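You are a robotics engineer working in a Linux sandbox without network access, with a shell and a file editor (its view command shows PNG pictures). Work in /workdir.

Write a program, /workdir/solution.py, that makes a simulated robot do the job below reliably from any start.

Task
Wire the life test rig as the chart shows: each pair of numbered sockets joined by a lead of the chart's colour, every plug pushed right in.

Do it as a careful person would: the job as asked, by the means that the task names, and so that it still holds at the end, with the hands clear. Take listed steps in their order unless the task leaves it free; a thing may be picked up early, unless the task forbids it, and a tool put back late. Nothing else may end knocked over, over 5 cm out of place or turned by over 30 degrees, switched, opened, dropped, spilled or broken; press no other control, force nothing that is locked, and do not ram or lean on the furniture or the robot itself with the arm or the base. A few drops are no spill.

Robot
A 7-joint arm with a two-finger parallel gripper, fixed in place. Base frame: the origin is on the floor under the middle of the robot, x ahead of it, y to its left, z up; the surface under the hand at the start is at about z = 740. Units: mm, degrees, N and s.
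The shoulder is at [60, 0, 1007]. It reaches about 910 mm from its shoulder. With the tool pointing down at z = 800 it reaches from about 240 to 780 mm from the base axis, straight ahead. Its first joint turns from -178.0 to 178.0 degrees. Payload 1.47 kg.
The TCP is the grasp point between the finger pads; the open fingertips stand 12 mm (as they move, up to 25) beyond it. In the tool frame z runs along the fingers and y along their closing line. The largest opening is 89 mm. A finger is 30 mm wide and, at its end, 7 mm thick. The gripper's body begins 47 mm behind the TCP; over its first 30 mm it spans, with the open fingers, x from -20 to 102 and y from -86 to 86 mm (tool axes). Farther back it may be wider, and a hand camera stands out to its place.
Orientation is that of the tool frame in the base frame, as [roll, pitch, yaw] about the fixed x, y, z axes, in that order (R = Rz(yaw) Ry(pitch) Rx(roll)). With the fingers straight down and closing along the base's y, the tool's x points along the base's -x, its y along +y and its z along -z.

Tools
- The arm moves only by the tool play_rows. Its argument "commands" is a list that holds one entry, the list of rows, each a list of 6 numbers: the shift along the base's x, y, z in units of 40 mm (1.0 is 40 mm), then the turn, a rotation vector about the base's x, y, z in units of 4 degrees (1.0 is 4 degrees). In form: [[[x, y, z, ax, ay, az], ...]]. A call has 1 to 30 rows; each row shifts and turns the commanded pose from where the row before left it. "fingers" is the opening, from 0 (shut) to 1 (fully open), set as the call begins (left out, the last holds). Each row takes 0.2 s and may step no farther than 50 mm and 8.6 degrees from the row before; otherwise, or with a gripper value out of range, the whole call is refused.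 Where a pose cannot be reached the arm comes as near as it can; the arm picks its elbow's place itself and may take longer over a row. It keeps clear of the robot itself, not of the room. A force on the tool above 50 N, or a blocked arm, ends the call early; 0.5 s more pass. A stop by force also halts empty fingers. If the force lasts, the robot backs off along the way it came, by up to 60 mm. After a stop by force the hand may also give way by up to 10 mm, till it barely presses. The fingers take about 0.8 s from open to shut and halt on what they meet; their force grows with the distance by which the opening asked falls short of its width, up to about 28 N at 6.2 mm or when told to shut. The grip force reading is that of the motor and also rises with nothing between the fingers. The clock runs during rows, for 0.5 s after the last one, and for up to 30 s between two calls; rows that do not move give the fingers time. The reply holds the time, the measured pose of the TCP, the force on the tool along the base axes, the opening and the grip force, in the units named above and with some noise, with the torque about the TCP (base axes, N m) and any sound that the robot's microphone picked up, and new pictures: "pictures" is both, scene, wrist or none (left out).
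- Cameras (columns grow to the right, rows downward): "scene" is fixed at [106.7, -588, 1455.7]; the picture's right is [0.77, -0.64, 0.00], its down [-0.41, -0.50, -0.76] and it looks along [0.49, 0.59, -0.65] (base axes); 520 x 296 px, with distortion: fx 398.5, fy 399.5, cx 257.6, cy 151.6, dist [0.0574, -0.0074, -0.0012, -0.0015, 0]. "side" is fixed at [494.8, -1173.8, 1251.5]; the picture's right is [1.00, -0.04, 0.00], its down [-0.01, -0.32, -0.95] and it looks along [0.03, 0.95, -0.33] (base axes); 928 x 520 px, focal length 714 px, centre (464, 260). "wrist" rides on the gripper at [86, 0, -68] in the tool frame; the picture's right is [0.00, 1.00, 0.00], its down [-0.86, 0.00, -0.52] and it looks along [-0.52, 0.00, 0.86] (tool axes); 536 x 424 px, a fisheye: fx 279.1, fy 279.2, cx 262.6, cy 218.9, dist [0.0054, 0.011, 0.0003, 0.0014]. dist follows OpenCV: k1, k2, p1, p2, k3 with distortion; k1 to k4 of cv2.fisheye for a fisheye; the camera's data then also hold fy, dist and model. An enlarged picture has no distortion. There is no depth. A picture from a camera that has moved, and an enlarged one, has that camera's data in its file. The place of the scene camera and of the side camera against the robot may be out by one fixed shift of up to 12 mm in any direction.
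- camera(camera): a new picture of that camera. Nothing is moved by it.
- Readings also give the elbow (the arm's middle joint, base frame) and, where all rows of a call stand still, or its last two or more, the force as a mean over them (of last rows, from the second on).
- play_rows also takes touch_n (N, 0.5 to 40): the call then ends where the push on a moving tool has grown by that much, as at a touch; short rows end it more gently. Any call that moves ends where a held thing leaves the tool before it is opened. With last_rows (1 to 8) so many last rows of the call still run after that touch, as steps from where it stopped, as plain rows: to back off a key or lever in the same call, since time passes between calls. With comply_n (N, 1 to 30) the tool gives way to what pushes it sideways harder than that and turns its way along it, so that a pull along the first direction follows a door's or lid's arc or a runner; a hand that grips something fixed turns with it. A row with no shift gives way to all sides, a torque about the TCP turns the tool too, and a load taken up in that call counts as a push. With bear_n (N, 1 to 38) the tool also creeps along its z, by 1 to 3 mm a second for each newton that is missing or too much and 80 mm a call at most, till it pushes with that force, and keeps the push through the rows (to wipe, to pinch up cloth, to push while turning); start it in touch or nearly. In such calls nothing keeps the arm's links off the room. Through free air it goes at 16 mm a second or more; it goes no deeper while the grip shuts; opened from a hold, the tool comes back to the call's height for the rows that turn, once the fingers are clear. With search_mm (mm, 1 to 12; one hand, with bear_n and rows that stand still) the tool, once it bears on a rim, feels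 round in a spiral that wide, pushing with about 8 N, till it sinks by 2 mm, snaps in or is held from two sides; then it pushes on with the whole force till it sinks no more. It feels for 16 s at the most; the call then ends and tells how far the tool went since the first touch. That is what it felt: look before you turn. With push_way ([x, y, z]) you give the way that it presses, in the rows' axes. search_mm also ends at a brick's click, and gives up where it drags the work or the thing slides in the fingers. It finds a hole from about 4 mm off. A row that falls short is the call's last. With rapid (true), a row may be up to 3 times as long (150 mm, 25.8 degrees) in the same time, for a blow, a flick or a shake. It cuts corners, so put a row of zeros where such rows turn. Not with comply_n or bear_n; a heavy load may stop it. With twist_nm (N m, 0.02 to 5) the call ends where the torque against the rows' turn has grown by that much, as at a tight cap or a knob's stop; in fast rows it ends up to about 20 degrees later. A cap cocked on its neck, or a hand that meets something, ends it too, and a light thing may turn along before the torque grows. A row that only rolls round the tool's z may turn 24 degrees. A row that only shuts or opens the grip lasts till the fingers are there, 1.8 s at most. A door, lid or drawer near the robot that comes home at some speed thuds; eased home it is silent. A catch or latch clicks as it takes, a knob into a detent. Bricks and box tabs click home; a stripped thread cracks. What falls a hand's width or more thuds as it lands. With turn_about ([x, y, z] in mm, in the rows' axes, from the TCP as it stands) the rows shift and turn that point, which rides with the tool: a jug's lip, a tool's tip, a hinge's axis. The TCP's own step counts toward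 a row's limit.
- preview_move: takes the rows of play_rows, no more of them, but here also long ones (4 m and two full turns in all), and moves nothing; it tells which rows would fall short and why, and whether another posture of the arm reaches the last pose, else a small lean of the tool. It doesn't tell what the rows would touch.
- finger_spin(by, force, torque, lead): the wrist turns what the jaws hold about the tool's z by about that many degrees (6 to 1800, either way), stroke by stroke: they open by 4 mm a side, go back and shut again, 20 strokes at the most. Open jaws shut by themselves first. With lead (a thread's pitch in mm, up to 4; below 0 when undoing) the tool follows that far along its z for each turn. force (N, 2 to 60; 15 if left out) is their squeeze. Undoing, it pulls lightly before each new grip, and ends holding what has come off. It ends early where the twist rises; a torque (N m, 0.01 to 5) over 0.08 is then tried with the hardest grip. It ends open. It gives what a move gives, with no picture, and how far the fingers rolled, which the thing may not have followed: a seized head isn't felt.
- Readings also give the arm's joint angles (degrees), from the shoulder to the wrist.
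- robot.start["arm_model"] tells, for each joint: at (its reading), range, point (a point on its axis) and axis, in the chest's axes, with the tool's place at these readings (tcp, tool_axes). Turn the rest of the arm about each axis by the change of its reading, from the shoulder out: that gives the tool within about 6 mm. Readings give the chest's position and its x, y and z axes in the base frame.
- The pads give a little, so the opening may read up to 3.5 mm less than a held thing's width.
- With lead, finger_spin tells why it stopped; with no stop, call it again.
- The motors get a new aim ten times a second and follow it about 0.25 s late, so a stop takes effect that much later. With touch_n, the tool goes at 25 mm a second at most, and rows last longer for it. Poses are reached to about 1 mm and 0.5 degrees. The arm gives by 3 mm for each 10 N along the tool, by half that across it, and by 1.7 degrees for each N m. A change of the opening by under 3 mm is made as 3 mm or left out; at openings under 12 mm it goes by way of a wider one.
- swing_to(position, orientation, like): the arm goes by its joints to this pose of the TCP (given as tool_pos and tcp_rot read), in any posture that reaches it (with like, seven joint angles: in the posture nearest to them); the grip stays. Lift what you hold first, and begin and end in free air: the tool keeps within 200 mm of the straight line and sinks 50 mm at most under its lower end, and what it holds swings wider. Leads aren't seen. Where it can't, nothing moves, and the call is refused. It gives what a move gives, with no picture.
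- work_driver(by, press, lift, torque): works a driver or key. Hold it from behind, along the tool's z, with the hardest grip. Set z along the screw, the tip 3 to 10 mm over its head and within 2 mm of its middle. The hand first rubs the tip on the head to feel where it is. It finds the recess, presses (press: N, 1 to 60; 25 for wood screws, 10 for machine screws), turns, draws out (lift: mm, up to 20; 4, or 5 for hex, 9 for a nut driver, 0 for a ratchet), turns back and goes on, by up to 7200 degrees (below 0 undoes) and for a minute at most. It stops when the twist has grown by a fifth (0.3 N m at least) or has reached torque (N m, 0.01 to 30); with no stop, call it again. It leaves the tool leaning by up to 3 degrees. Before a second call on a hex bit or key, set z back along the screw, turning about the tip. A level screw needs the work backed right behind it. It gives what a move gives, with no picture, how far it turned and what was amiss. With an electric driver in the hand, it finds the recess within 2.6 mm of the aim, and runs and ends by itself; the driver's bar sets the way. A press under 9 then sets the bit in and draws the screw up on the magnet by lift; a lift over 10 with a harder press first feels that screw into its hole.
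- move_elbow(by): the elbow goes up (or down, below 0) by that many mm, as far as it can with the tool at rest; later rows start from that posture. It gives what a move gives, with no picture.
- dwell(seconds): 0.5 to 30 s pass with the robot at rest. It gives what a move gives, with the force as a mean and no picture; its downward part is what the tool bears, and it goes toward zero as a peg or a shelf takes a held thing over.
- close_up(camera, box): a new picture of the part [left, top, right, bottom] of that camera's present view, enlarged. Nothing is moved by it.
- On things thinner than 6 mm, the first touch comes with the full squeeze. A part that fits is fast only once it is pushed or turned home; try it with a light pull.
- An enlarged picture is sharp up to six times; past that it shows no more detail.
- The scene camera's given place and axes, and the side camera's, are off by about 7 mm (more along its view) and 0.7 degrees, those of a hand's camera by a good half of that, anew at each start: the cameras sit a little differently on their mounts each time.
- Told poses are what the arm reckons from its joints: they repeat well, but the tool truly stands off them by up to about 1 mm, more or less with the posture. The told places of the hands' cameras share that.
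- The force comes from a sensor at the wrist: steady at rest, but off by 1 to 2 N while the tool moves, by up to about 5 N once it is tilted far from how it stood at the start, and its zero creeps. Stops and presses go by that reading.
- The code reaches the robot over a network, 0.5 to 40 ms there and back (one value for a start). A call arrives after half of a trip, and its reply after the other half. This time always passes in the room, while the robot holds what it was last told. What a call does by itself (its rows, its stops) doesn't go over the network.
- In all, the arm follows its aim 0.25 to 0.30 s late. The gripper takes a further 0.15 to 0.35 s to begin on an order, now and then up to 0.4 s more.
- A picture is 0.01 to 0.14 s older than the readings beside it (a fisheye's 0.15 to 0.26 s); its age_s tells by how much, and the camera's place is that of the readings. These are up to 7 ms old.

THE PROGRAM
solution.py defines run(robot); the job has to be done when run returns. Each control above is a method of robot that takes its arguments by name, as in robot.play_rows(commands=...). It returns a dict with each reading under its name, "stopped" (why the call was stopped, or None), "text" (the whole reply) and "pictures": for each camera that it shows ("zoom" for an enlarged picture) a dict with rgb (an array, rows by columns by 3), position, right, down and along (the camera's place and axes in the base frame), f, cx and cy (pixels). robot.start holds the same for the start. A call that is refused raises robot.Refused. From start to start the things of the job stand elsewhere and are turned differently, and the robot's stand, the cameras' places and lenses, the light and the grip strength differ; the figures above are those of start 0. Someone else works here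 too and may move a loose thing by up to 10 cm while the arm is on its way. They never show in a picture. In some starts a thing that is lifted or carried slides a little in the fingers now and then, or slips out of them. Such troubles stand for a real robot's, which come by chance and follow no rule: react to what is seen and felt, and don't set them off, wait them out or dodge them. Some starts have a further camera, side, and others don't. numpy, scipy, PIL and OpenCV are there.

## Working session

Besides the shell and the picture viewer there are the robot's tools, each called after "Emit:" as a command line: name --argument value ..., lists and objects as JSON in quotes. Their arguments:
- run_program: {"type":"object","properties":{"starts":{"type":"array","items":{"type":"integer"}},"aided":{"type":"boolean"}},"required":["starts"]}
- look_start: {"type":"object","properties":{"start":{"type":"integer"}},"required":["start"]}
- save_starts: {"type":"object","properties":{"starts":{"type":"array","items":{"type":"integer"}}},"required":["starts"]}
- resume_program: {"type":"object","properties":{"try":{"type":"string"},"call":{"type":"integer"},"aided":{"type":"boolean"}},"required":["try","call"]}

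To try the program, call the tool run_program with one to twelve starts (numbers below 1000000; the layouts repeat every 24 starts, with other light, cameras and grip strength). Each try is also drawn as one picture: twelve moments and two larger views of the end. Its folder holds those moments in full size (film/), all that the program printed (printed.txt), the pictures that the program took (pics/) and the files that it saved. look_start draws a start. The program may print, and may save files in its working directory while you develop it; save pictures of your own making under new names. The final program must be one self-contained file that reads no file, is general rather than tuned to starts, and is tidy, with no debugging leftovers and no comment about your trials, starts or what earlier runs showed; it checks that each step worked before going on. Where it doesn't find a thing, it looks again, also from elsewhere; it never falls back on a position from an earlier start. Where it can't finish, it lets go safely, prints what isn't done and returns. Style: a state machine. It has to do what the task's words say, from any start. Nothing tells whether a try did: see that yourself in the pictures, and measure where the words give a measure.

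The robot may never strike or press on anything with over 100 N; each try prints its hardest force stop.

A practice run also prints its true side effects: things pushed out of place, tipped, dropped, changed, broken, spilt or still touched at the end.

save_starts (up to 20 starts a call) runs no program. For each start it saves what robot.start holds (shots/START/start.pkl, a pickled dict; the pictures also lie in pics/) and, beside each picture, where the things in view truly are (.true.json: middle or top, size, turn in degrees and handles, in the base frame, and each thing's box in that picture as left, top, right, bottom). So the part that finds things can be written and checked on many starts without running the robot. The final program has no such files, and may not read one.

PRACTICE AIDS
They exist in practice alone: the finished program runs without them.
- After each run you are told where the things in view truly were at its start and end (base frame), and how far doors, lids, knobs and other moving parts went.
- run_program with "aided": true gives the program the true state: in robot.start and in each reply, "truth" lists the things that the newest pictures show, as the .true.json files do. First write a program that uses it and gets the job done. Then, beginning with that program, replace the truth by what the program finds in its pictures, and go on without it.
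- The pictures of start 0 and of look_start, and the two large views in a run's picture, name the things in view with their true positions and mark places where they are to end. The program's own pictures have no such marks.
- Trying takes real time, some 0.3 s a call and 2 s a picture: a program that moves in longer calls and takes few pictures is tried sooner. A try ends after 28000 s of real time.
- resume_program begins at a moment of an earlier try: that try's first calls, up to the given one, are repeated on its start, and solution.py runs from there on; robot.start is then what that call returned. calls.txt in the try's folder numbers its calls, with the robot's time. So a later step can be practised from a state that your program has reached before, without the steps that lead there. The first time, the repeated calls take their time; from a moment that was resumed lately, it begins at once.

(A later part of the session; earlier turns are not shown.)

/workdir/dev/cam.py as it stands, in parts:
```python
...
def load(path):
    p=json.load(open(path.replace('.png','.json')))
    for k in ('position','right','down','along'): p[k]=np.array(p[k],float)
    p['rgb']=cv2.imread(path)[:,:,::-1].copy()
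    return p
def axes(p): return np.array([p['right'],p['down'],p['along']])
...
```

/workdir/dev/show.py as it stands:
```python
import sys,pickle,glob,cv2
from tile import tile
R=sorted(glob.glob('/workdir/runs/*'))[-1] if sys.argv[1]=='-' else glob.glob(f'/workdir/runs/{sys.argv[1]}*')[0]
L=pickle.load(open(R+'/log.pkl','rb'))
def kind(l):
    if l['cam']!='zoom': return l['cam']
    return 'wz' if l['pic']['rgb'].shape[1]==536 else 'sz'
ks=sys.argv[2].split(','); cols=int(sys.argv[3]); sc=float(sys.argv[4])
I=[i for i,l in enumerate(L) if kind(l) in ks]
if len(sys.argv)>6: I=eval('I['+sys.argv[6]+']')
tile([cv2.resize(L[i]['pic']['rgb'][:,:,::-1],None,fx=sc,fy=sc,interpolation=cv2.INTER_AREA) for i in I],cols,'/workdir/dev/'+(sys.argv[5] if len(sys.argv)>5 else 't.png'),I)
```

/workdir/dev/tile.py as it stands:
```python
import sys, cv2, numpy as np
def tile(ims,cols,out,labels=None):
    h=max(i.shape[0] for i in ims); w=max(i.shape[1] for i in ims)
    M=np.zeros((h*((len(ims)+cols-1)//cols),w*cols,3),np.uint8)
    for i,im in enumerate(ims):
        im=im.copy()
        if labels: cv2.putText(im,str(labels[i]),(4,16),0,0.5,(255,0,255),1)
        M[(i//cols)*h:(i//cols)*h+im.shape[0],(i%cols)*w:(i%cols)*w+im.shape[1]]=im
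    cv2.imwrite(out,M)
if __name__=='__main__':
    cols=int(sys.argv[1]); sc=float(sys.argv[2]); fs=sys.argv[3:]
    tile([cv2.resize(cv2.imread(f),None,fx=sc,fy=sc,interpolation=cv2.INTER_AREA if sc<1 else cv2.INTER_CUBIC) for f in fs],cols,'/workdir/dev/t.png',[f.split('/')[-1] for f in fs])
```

```bash
cd /workdir; R=$(ls -d runs/* | tail -1); cut -c1-250 $R/printed.txt; python3 dev/show.py - wrist,wz 4 0.8 t1.png
```

```text
go [-42.    0.6  20. ] t=38.9 p=[-41.21  -0.32  20.6 ] f=[-0.01 -0.1  -0.7 ] rot=[-0.    0.1   0.12] tq=[0.03 0.03 0.  ] w=12.8 
go [-39.    0.6  20. ] t=40.3 p=[-38.05   0.03  20.5 ] f=[ 0.09 -0.11 -0.3 ] rot=[-0.    0.1   0.12] tq=[0.02 0.06 0.  ] w=12.8 
0 0 16 t=43.7 p=[-20.17   0.68  21.1 ] f=[-0.23 -0.28 -0.2 ] rot=[ 0.2   1.3  -0.08] tq=[ 0.    0.04 -0.01] w=12.8 stopped in row 4: it sank and bears again, or is held from two sides; the commanded pose is now the measured one
{'mean force': [-5.02, -0.59, 1.47], 'the tool went since the first touch': [9.8, 1.3, 0.5], 'heard': 'snap'}
go [-50.17   0.68  21.1 ] t=46.6 p=[-50.28   0.47  20.7 ] f=[ 0.12  0.19 -0.7 ] rot=[ 0.1  -0.1   0.02] tq=[-0.03  0.03  0.01] w=12.8 
pop
go [-42.    0.6  18.5] t=48.0 p=[-42.6    0.73  18.3 ] f=[-0.01 -0.1  -0.2 ] rot=[ 0.1  -0.1   0.02] tq=[0.01 0.04 0.  ] w=12.8 
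go [-39.    0.6  18.5] t=49.4 p=[-39.58   0.8   18.  ] f=[0. 0. 0.] rot=[ 0.1  -0.1   0.02] tq=[ 0.    0.04 -0.01] w=12.8 
0 -1.5 16 t=53.3 p=[-20.37   0.7   20.9 ] f=[-0.46 -0.55 -1.  ] rot=[ 0.2   1.4  -0.28] tq=[0.05 0.07 0.01] w=12.8 stopped in row 4: it sank and bears again, or is held from two sides; the commanded pose is now the measured one
{'mean force': [-6.26, -0.94, 2.17], 'the tool went since the first touch': [15.9, 2.0, 2.6], 'heard': 'snap'}
go [-50.37   0.7   20.9 ] t=56.2 p=[-49.85   0.73  20.8 ] f=[0.53 0.24 0.  ] rot=[-0.   -0.1  -0.08] tq=[-0.03  0.09  0.  ] w=12.8 
pop
go [-42.    0.6  21.5] t=57.6 p=[-41.68   0.83  21.9 ] f=[-0.29  0.13 -0.5 ] rot=[-0.   -0.1  -0.08] tq=[-0.02  0.01  0.  ] w=12.8 
go [-39.    0.6  21.5] t=59.0 p=[-39.     0.54  21.7 ] f=[ 0.16 -0.42  0.1 ] rot=[-0.   -0.1  -0.08] tq=[0.07 0.06 0.  ] w=12.8 
0 1.5 16 t=63.4 p=[-20.35   0.9   21.1 ] f=[-0.75 -0.42 -0.7 ] rot=[-0.3   1.3   0.02] tq=[ 0.01  0.01 -0.01] w=12.8 stopped in row 4: it sank and bears again, or is held from two sides; the commanded pose is now the measured one
{'mean force': [-5.43, -1.01, 0.3], 'the tool went since the first touch': [6.3, 0.8, 0.5], 'heard': 'snap'}
go [-50.35   0.9   21.1 ] t=66.2 p=[-49.92   0.94  20.6 ] f=[ 0.4  -0.04 -0.4 ] rot=[ 0.2  -0.1   0.02] tq=[0.01 0.09 0.  ] w=12.8 
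pop
go [-42.    2.1  20. ] t=67.7 p=[-41.41   2.41  19.9 ] f=[-0.13 -0.29 -0.6 ] rot=[ 0.2  -0.1   0.02] tq=[0.04 0.04 0.  ] w=12.8 
go [-39.    2.1  20. ] t=69.1 p=[-38.52   2.2   19.8 ] f=[-0.02 -0.2  -0.4 ] rot=[ 0.2  -0.1   0.02] tq=[0.03 0.05 0.  ] w=12.8 
1.5 0 16 t=72.3 p=[-20.34   1.    21.  ] f=[-0.37 -0.66 -0.8 ] rot=[ 0.01  1.4  -0.58] tq=[ 0.04 -0.02  0.01] w=12.8 stopped in row 4: it sank and bears again, or is held from two sides; the commanded pose is now the measured one
{'mean force': [-5.57, -1.29, 1.79], 'the tool went since the first touch': [14.4, 1.5, 1.0], 'heard': 'snap'}
go [-50.34   1.    21.  ] t=75.1 p=[-49.9    1.14  20.4 ] f=[ 0.39 -0.14 -0.3 ] rot=[0.1  0.2  0.12] tq=[0.03 0.08 0.  ] w=12.8 
pop
go [-42.   -0.9  18.5] t=76.5 p=[-42.14  -0.52  18.  ] f=[ 0.2  -0.02 -0.5 ] rot=[-0.2  -0.    0.12] tq=[0.01 0.08 0.  ] w=12.8 
go [-39.   -0.9  18.5] t=77.9 p=[-38.47  -1.03  18.4 ] f=[-0.52 -0.14 -0.2 ] rot=[-0.2  -0.    0.12] tq=[ 0.02 -0.03  0.  ] w=12.8 
-1.5 -1.5 20 t=83.6 p=[-20.11   0.37  21.2 ] f=[-1.05  0.52 -0.5 ] rot=[0.8  1.9  0.01] tq=[0.01 0.08 0.02] w=12.8 stopped in row 4: it sank and bears again, or is held from two sides; the commanded pose is now the measured one
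{'mean force': [-7.48, -0.87, 1.38], 'the tool went since the first touch': [16.1, 2.9, 4.1], 'heard': 'snap'}
go [-50.11   0.37  21.2 ] t=86.5 p=[-49.26   0.56  20.9 ] f=[ 0.36 -0.34 -0.2 ] rot=[-0.    0.1   0.02] tq=[0.06 0.08 0.  ] w=12.8 
pop
go [-42.    3.1  22. ] t=87.9 p=[-41.72   3.25  21.9 ] f=[-0.1   0.01 -0.6 ] rot=[-0.    0.1   0.02] tq=[0.   0.03 0.  ] w=12.8 
go [-39.    3.1  22. ] t=89.3 p=[-38.9    3.25  21.7 ] f=[-0.21 -0.08 -0.2 ] rot=[-0.    0.1   0.02] tq=[0.01 0.01 0.  ] w=12.8 
2.5 2 20 t=93.7 p=[-19.95   0.86  21.3 ] f=[-0.89 -0.81 -0.8 ] rot=[-0.19  2.1  -0.48] tq=[0.02 0.04 0.  ] w=13.2 stopped in row 4: it sank and bears again, or is held from two sides; the commanded pose is now the measured one
{'mean force': [-6.84, -1.01, 0.7], 'the tool went since the first touch': [16.6, -1.1, 0.3], 'heard': 'snap'}
go [-49.95   0.86  21.3 ] t=96.6 p=[-49.21   1.06  20.8 ] f=[ 0.35 -0.44 -0.5 ] rot=[-0.    0.3   0.22] tq=[0.07 0.07 0.  ] w=12.8 
pop
go [-42.    0.6  20. ] t=98.0 p=[-41.4   0.7  19.5] f=[ 0.13  0.29 -0.6 ] rot=[-0.    0.3   0.22] tq=[-0.04  0.07  0.  ] w=12.8 
t=100.8 p=[-34.36   0.63  20.  ] f=[0.35 0.46 0.9 ] rot=[0.1  0.1  0.12] tq=[-0.    0.06  0.02] w=12.8 stopped in row 11: the force on the tool changed by as much as was asked; the commanded pose now lies on the row's line, as far along as the tool g
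time_s: 100.8
tool_pos: [442.7, -78.3, 781.3]
tcp_rot: [179.9, -0.1, -173.6]
ft_force: [0.3, 0.5, 0.9]
wrist_torque: [-0.01, 0.06, 0.02]
width: 12.8
grip_force: 28.0
joint angles: [-27.7, 6.5, 15.7, 145.3, -3.5, 28.7, 164.6]
elbow: [140.1, -26.0, 1292.1]
joints allow a turn about the tool's z of: [10.0, -360.0]
chest position: [-0.0, 0.2, 1007.0]
chest axes: [[1.0, 0.0, 0.0], [0.0, 1.0, 0.0], [0.0, 0.0, 1.0]]
stopped in row 11: the force on the tool changed by as much as was asked; the commanded pose now lies on the row's line, as far along as the tool got
90.2842526435852
```

View /workdir/dev/t1.png

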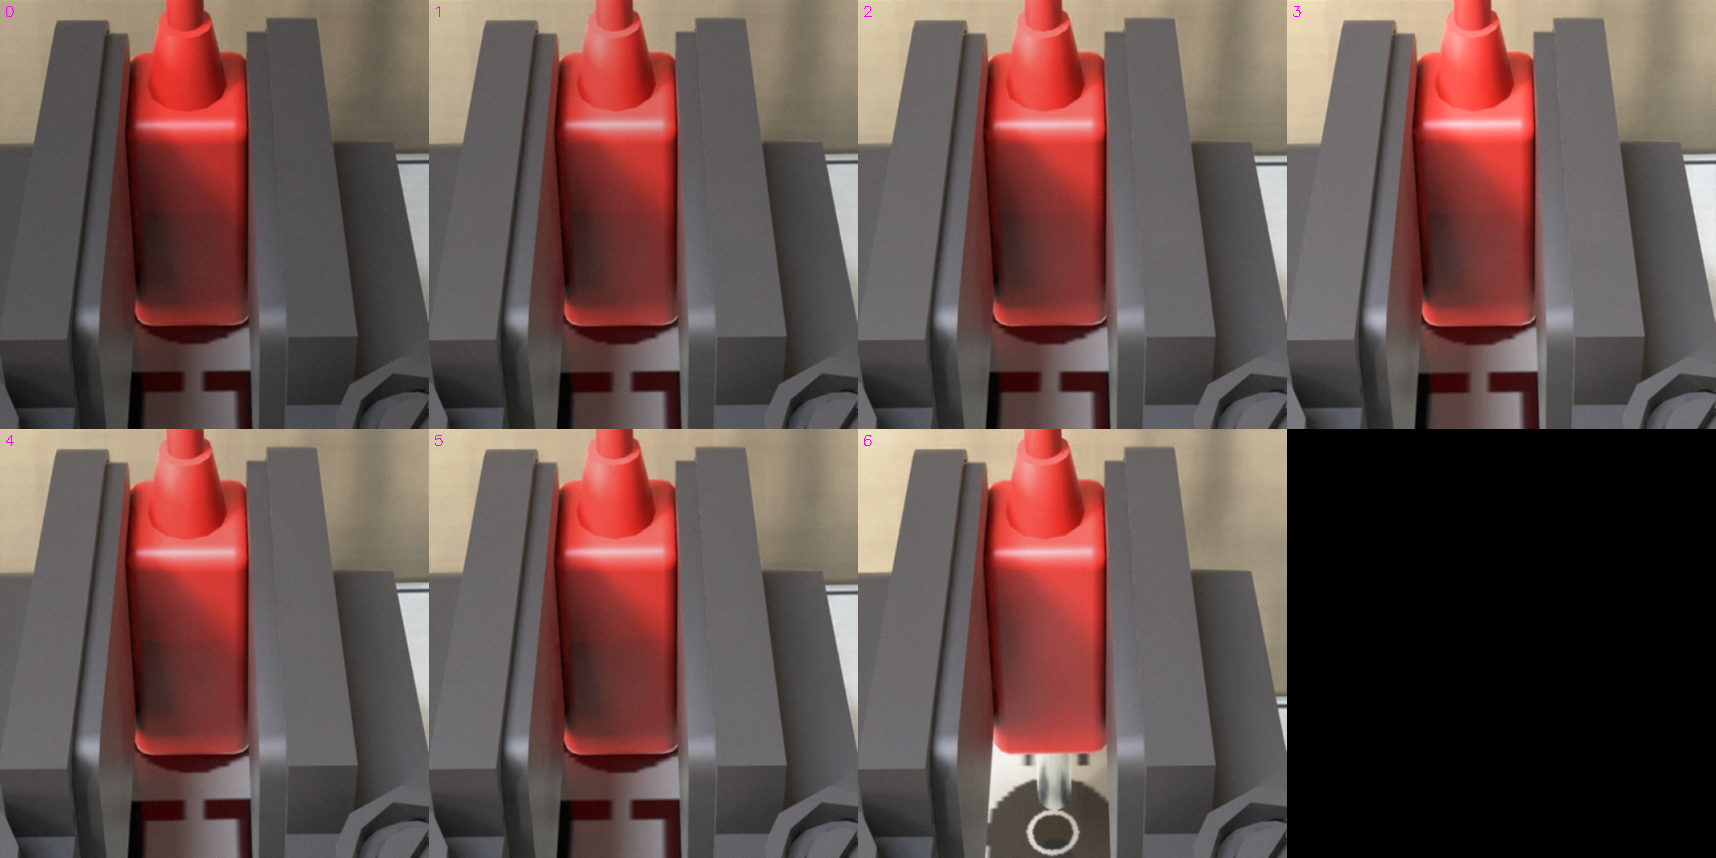

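```bash
cd /workdir/dev; cat > coarse.py <<'E'
import numpy as np, cv2, pickle, time
from tile import tile
from scipy.spatial.transform import Rotation as Rot
class View:
    def __init__(s,p):
        s.rgb=p['rgb']; s.pos=np.array(p['position'],float); s.axes=np.array([p['right'],p['down'],p['along']],float)
        s.f=np.array([p['f'],p.get('fy',p['f'])]); s.c=np.array([p['cx'],p['cy']]); s.model=p.get('model'); s.k=p.get('dist')
    def project(s,X):
        q=(np.asarray(X)-s.pos)@s.axes.T; xy=q[...,:2]; z=q[...,2:]
        if s.model=='fisheye':
            r=np.linalg.norm(xy,axis=-1,keepdims=True); t=np.arctan2(r,z); k=s.k
            xy=xy/np.maximum(r,1e-9)*t*(1+t**2*(k[0]+t**2*(k[1]+t**2*(k[2]+t**2*k[3]))))
        else:
            xy=xy/np.maximum(z,1e-3)
            if s.model=='radial':
                r2=np.minimum((xy**2).sum(-1,keepdims=True),2); xy=xy*(1+s.k[0]*r2+s.k[1]*r2**2)
        return xy*s.f+s.c
    def sample(s,img,X,fill=0):
        uv=s.project(X).astype(np.float32)
        return cv2.remap(img,uv[...,0],uv[...,1],cv2.INTER_LINEAR,borderMode=cv2.BORDER_CONSTANT,borderValue=fill)
def rz(a):
    c,s=np.cos(np.radians(a)),np.sin(np.radians(a)); return np.array([[c,-s,0],[s,c,0],[0,0,1]])
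def grid(xs,ys,z): 
    x,y=np.meshgrid(xs,ys,indexing='ij'); return np.stack([x,y,np.full_like(x,z,dtype=float)],-1)
def coarse(v):
    rgb=cv2.GaussianBlur(v.rgb.astype(np.float32),(0,0),1)
    warm=np.clip((rgb[...,0]-rgb[...,2])/(rgb.sum(2)+20),0,0.12)
    xs=np.arange(150,900,5.); ys=np.arange(-800,800,5.)
    best=[]
    for yaw in np.arange(-90,90,1.):
        m=v.sample(warm,grid(xs,ys,770)@rz(yaw).T)
        bar=cv2.blur(m,(140,14),borderType=cv2.BORDER_CONSTANT); fl=cv2.blur(m,(140,6),borderType=cv2.BORDER_CONSTANT); cap=cv2.blur(m,(6,14),borderType=cv2.BORDER_CONSTANT)
        sc=np.minimum(np.roll(fl,15,0),np.roll(fl,-15,0))-bar+0.1*(np.roll(cap,77,1)+np.roll(cap,-77,1))
        i,j=np.unravel_index(sc.argmax(),sc.shape); best.append((sc[i,j],yaw,xs[i],ys[j]))
    sc,yaw,x,y=max(best)
    return sc,rz(yaw)@[x-35,y,740],yaw,max(b[0] for b in best if abs(b[1]-yaw)>15)
if __name__=='__main__':
    ims=[];ims2=[]
    for s in range(24):
        d=pickle.load(open(f'../shots/{s}/start.pkl','rb')); t=time.time()
        v=View(d['pictures']['scene']); sc,o,yaw,s2=coarse(v)
        print(s,round(float(sc),3),round(float(s2),3),o.round(),yaw,round(time.time()-t,2))
        w=View(d['pictures']['wrist'])
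        for vv,L in ((v,ims),(w,ims2)):
            im=vv.sample(vv.rgb,grid(np.arange(450,-330,-2.5),np.arange(620,-620,-2.5),740)@rz(yaw).T+[o[0],o[1],0])[:,:,::-1].copy()
            cv2.rectangle(im,(248-140,180-28),(248+140,180),(255,0,255),1); L.append(im)
    tile(ims,4,'t.png',range(24)); tile(ims2,4,'t1.png',range(24))
E
python3 coarse.py
```

```text
0 0.09 0.05 [465.  24. 740.] 6.0 0.87
1 0.087 0.062 [460.  75. 740.] 0.0 0.75
2 0.079 0.054 [157. -77. 740.] 5.0 0.69
3 0.085 0.049 [450.  16. 740.] 4.0 0.67
4 0.096 0.066 [161.   7. 740.] -3.0 0.67
5 0.081 0.04 [459.  43. 740.] 1.0 0.68
6 0.078 0.057 [465. 115. 740.] 0.0 0.66
7 0.084 0.052 [450. -10. 740.] 0.0 0.68
8 0.062 0.034 [496.  52. 740.] -5.0 0.68
9 0.077 0.04 [472.   7. 740.] -4.0 0.67
10 0.084 0.058 [179. 104. 740.] -2.0 0.66
11 0.056 0.029 [ 369. -330.  740.] -50.0 0.68
12 0.068 0.045 [160.   1. 740.] 2.0 0.68
13 0.072 0.043 [503.  39. 740.] -3.0 0.68
14 0.075 0.047 [335. 373. 740.] 44.0 0.7
15 0.082 0.065 [538.  43. 740.] 3.0 0.69
16 0.086 0.055 [ 365. -380.  740.] -51.0 0.7
17 0.086 0.073 [333.  77. 740.] -50.0 0.7
18 0.066 0.034 [458.  51. 740.] -3.0 0.69
19 0.084 0.054 [156. -22. 740.] 3.0 0.72
20 0.074 0.035 [473.  98. 740.] 1.0 0.75
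21 0.081 0.055 [145.  60. 740.] 0.0 0.72
22 0.086 0.046 [452.  60. 740.] 5.0 0.7
23 0.079 0.034 [ 340. -340.  740.] -48.0 0.69
```

View /workdir/dev/t.png

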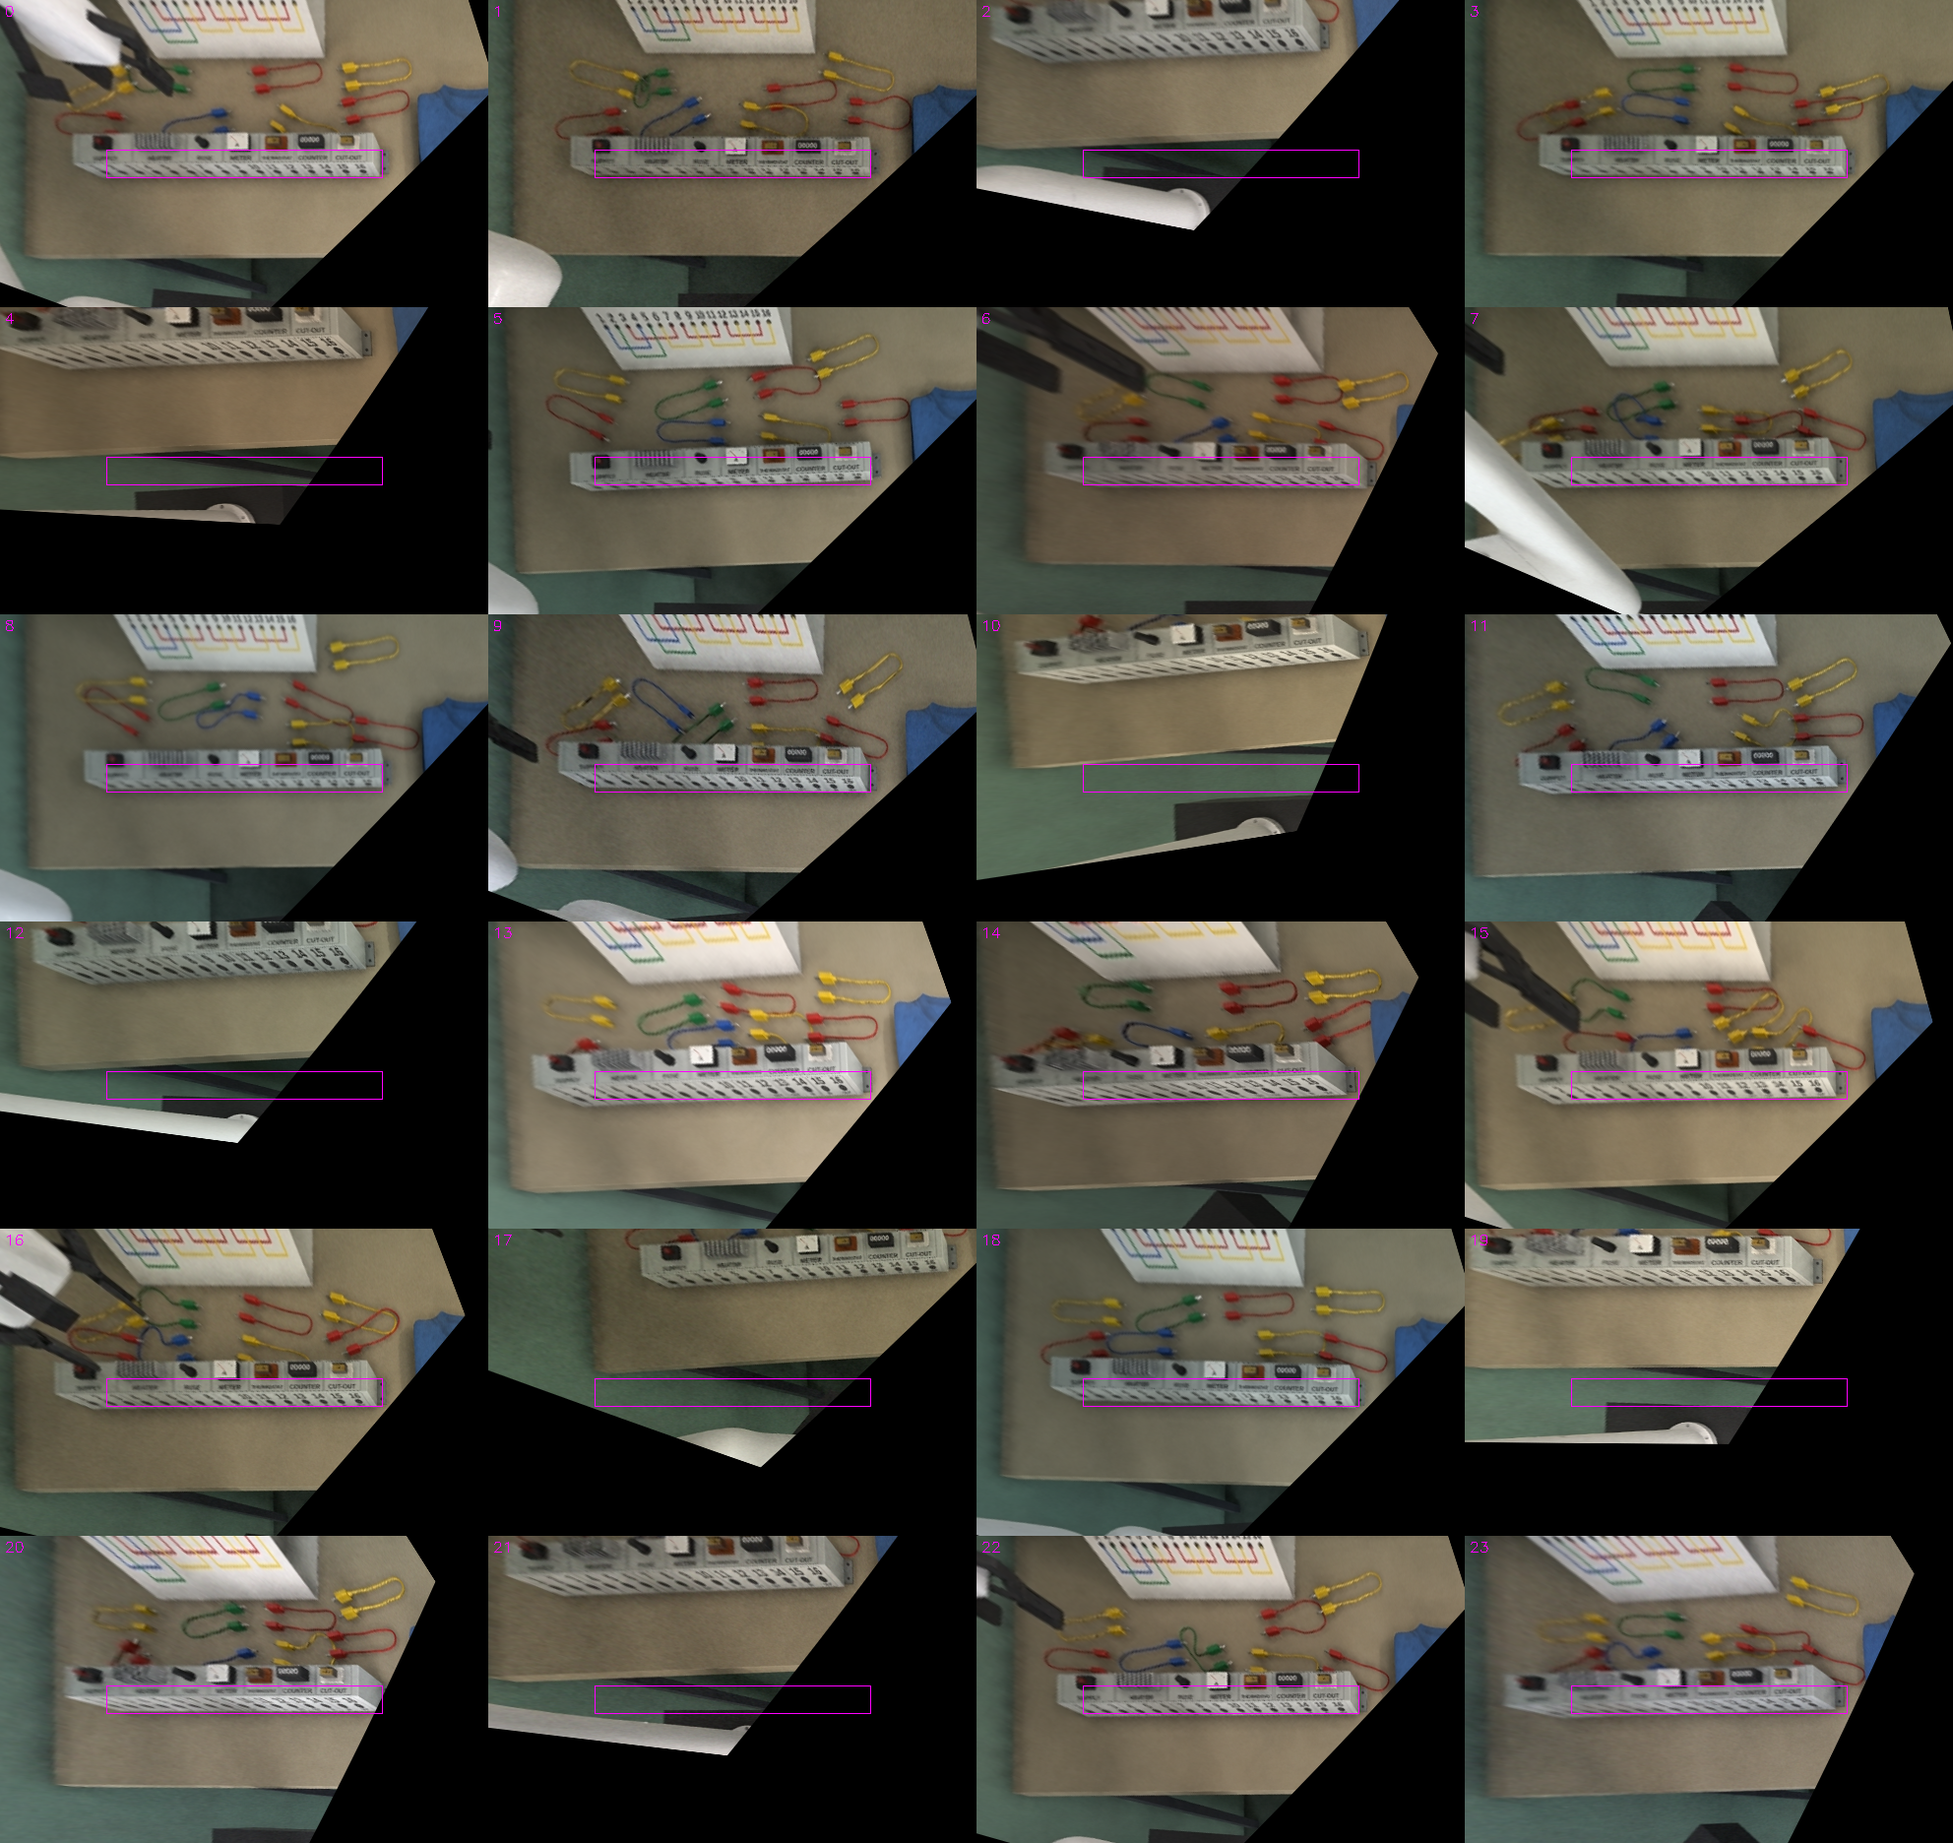

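```bash
cd /workdir; ls; ls dev runs; cat dev/base.py; cat dev/coarse.py; cat dev/cam.py
```

```text
dev
pics
runs
shots
solution.py
start0
dev:
ba.py
ba0.pkl
base.py
cam.py
coarse.py
m_scene_0.png
m_scene_1.png
m_side_0.png
m_side_1.png
m_wrist_0.png
m_wrist_1.png
m_wrist_2.png
mont.py
rect.py
show.py
t.png
t1.png
tile.py

runs:
003_start0
004_start0
005_start0
006_start0
007_start0
008_start0
009_start0
010_start0
import numpy as np, pickle, time
from scipy.spatial.transform import Rotation as Rot
np.set_printoptions(precision=2,suppress=True,linewidth=200)
def Rof(r): return Rot.from_euler('xyz', r['tcp_rot'], degrees=True).as_matrix()
def down(yaw=0, pitch=0):
    R=np.diag([-1.,1,-1])
    return Rot.from_euler('z',yaw,degrees=True).as_matrix()@Rot.from_euler('y',pitch,degrees=True).as_matrix()@R
def short(r):
    return ' '.join(f"{k}={r.get(k)}" for k in ('time_s','tool_pos','tcp_rot','ft_force','wrist_torque','width','grip_force','joint angles','stopped'))
class A:
    def __init__(s,robot):
        s.r=robot; s.last=robot.start; s.p=np.array(s.last['tool_pos']); s.R=Rof(s.last); s.log=[]
    def sync(s): s.p=np.array(s.last['tool_pos']); s.R=Rof(s.last)
    def go(s,p,R=None,step=40,rest=2,**k):
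        R=s.R if R is None else R
        d=np.array(p,float)-s.p; w=Rot.from_matrix(R@s.R.T).as_rotvec(degrees=True)
        n=int(max(1,np.ceil(np.linalg.norm(d)/step*1.2),np.ceil(np.linalg.norm(w)/8*1.2)))
        wt=np.ones(n+1); wt[0]=wt[-1]=.5; wt/=wt.sum()
        rows=[list(np.r_[d*a/40,w*a/4]) for a in wt]+[[0.]*6]*rest
        s.last=s.r.play_rows(commands=[rows],**k)
        s.p=np.array(p,float); s.R=R
        print('go',(np.array([ex,ey,ez])@(s.p-sock(s.k))),rel(s.last,s.k)) if hasattr(s,'k') else print('go',np.round(p,1),short(s.last))
        if s.last['stopped']: print(s.last['text']); s.sync()
        s.keep(s.last)
        return s.last
    def keep(s,r):
        for c,p in r.get('pictures',{}).items(): s.log.append(dict(cam=c,pic=p,pos=s.last['tool_pos'],rot=s.last['tcp_rot'],width=s.last['width']))
    def zoom(s,box,cam='wrist'):
        r=s.r.close_up(camera=cam,box=[int(b) for b in box]); s.keep(r); return r['pictures']['zoom']
    def cam(s,cam):
        r=s.r.camera(camera=cam); s.keep(r); return r['pictures'][cam]
    def save(s): pickle.dump(s.log,open('log.pkl','wb'))
def pj(p,X):
    q=(np.array(X)-p['position'])@np.array([p['right'],p['down'],p['along']]).T
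    return q[:2]/q[2]*p['f']+[p['cx'],p['cy']]
def swing(a,p,yaw):
    R=down(yaw); j1=np.degrees(np.arctan2(p[1],p[0]-60)); j7=(j1-yaw)%360-180
    a.last=a.r.swing_to(position=list(map(float,p)),orientation=list(Rot.from_matrix(R).as_euler('xyz',degrees=True)),like=[j1,10,0,100,0,70,float(np.clip(j7,-170,170))])
    a.p=np.array(p,float); a.R=R; print('swing',short(a.last))
def sidez(a,X,s=100):
    u,v=pj(a.r.start['pictures']['side'],X); a.zoom([u-s*1.75,v-s,u+s*1.75,v+s],'side')
yaw0=6.28; O=np.array([465.44,29.2,761.3]); ex=np.array([np.cos(np.radians(yaw0)),np.sin(np.radians(yaw0)),0]); ey=np.array([-ex[1],ex[0],0]); ez=np.array([0,0,1.])
def sock(k): return O-ey*(k-8.5)*42
def rel(r,k):
    p=np.array(r['tool_pos'])-sock(k); f=np.array(r['ft_force']); M=np.array([ex,ey,ez])
    e=Rot.from_matrix(Rof(r)@down(yaw0).T).as_rotvec(degrees=True)
    return f"t={r['time_s']} p={M@p} f={M@f} rot={M@e} tq={M@np.array(r['wrist_torque'])} w={r['width']} {r['stopped'] or ''}"
import numpy as np, cv2, pickle, time
from tile import tile
from scipy.spatial.transform import Rotation as Rot
class View:
    def __init__(s,p):
        s.rgb=p['rgb']; s.pos=np.array(p['position'],float); s.axes=np.array([p['right'],p['down'],p['along']],float)
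        s.f=np.array([p['f'],p.get('fy',p['f'])]); s.c=np.array([p['cx'],p['cy']]); s.model=p.get('model'); s.k=p.get('dist')
    def project(s,X):
        q=(np.asarray(X)-s.pos)@s.axes.T; xy=q[...,:2]; z=q[...,2:]
        if s.model=='fisheye':
            r=np.linalg.norm(xy,axis=-1,keepdims=True); t=np.arctan2(r,z); k=s.k
            xy=xy/np.maximum(r,1e-9)*t*(1+t**2*(k[0]+t**2*(k[1]+t**2*(k[2]+t**2*k[3]))))
        else:
            xy=xy/np.maximum(z,1e-3)
            if s.model=='radial':
                r2=np.minimum((xy**2).sum(-1,keepdims=True),2); xy=xy*(1+s.k[0]*r2+s.k[1]*r2**2)
        return xy*s.f+s.c
    def sample(s,img,X,fill=0):
        uv=s.project(X).astype(np.float32)
        return cv2.remap(img,uv[...,0],uv[...,1],cv2.INTER_LINEAR,borderMode=cv2.BORDER_CONSTANT,borderValue=fill)
def rz(a):
    c,s=np.cos(np.radians(a)),np.sin(np.radians(a)); return np.array([[c,-s,0],[s,c,0],[0,0,1]])
def grid(xs,ys,z): 
    x,y=np.meshgrid(xs,ys,indexing='ij'); return np.stack([x,y,np.full_like(x,z,dtype=float)],-1)
def coarse(v):
    rgb=cv2.GaussianBlur(v.rgb.astype(np.float32),(0,0),1)
    warm=np.clip((rgb[...,0]-rgb[...,2])/(rgb.sum(2)+20),0,0.12)
    xs=np.arange(150,900,5.); ys=np.arange(-800,800,5.)
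    best=[]
    for yaw in np.arange(-90,90,1.):
        m=v.sample(warm,grid(xs,ys,770)@rz(yaw).T)
        bar=cv2.blur(m,(140,14),borderType=cv2.BORDER_CONSTANT); fl=cv2.blur(m,(140,6),borderType=cv2.BORDER_CONSTANT); cap=cv2.blur(m,(6,14),borderType=cv2.BORDER_CONSTANT)
        sc=np.minimum(np.roll(fl,15,0),np.roll(fl,-15,0))-bar+0.1*(np.roll(cap,77,1)+np.roll(cap,-77,1))
        i,j=np.unravel_index(sc.argmax(),sc.shape); best.append((sc[i,j],yaw,xs[i],ys[j]))
    sc,yaw,x,y=max(best)
    return sc,rz(yaw)@[x-35,y,740],yaw,max(b[0] for b in best if abs(b[1]-yaw)>15)
if __name__=='__main__':
    ims=[];ims2=[]
    for s in range(24):
        d=pickle.load(open(f'../shots/{s}/start.pkl','rb')); t=time.time()
        v=View(d['pictures']['scene']); sc,o,yaw,s2=coarse(v)
        print(s,round(float(sc),3),round(float(s2),3),o.round(),yaw,round(time.time()-t,2))
        w=View(d['pictures']['wrist'])
        for vv,L in ((v,ims),(w,ims2)):
            im=vv.sample(vv.rgb,grid(np.arange(450,-330,-2.5),np.arange(620,-620,-2.5),740)@rz(yaw).T+[o[0],o[1],0])[:,:,::-1].copy()
            cv2.rectangle(im,(248-140,180-28),(248+140,180),(255,0,255),1); L.append(im)
    tile(ims,4,'t.png',range(24)); tile(ims2,4,'t1.png',range(24))
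import numpy as np, json, cv2
def load(path):
    p=json.load(open(path.replace('.png','.json')))
    for k in ('position','right','down','along'): p[k]=np.array(p[k],float)
    p['rgb']=cv2.imread(path)[:,:,::-1].copy()
    return p
def axes(p): return np.array([p['right'],p['down'],p['along']])
def proj(p,X):
    q=(np.atleast_2d(X)-p['position'])@axes(p).T
    if p.get('model')=='fisheye':
        r=np.hypot(q[:,0],q[:,1]); th=np.arctan2(r,q[:,2]); k=p['dist']
        d=th*(1+k[0]*th**2+k[1]*th**4+k[2]*th**6+k[3]*th**8)
        xy=q[:,:2]*(d/np.maximum(r,1e-9))[:,None]
    else: xy=q[:,:2]/q[:,2:]
    return xy*[p['f'],p.get('fy',p['f'])]+[p['cx'],p['cy']]
def ray(p,uv):
    xy=(np.atleast_2d(uv)-[p['cx'],p['cy']])/[p['f'],p.get('fy',p['f'])]
    if p.get('model')=='fisheye':
        d=np.hypot(*xy.T); th=d.copy(); k=p['dist']
        for _ in range(8): th=d/(1+k[0]*th**2+k[1]*th**4+k[2]*th**6+k[3]*th**8)
        q=np.c_[xy*(np.sin(th)/np.maximum(d,1e-9))[:,None],np.cos(th)]
    else: q=np.c_[xy,np.ones(len(xy))]
    q=q@axes(p); return q/np.linalg.norm(q,axis=1)[:,None]
def tri(obs):
    A=np.zeros((3,3));b=np.zeros(3)
    for p,uv in obs:
        d=ray(p,uv)[0]; M=np.eye(3)-np.outer(d,d); A+=M; b+=M@p['position']
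    return np.linalg.solve(A,b)
def onz(p,uv,z):
    d=ray(p,uv); return p['position']+d*((z-p['position'][2])/d[:,2])[:,None]
```

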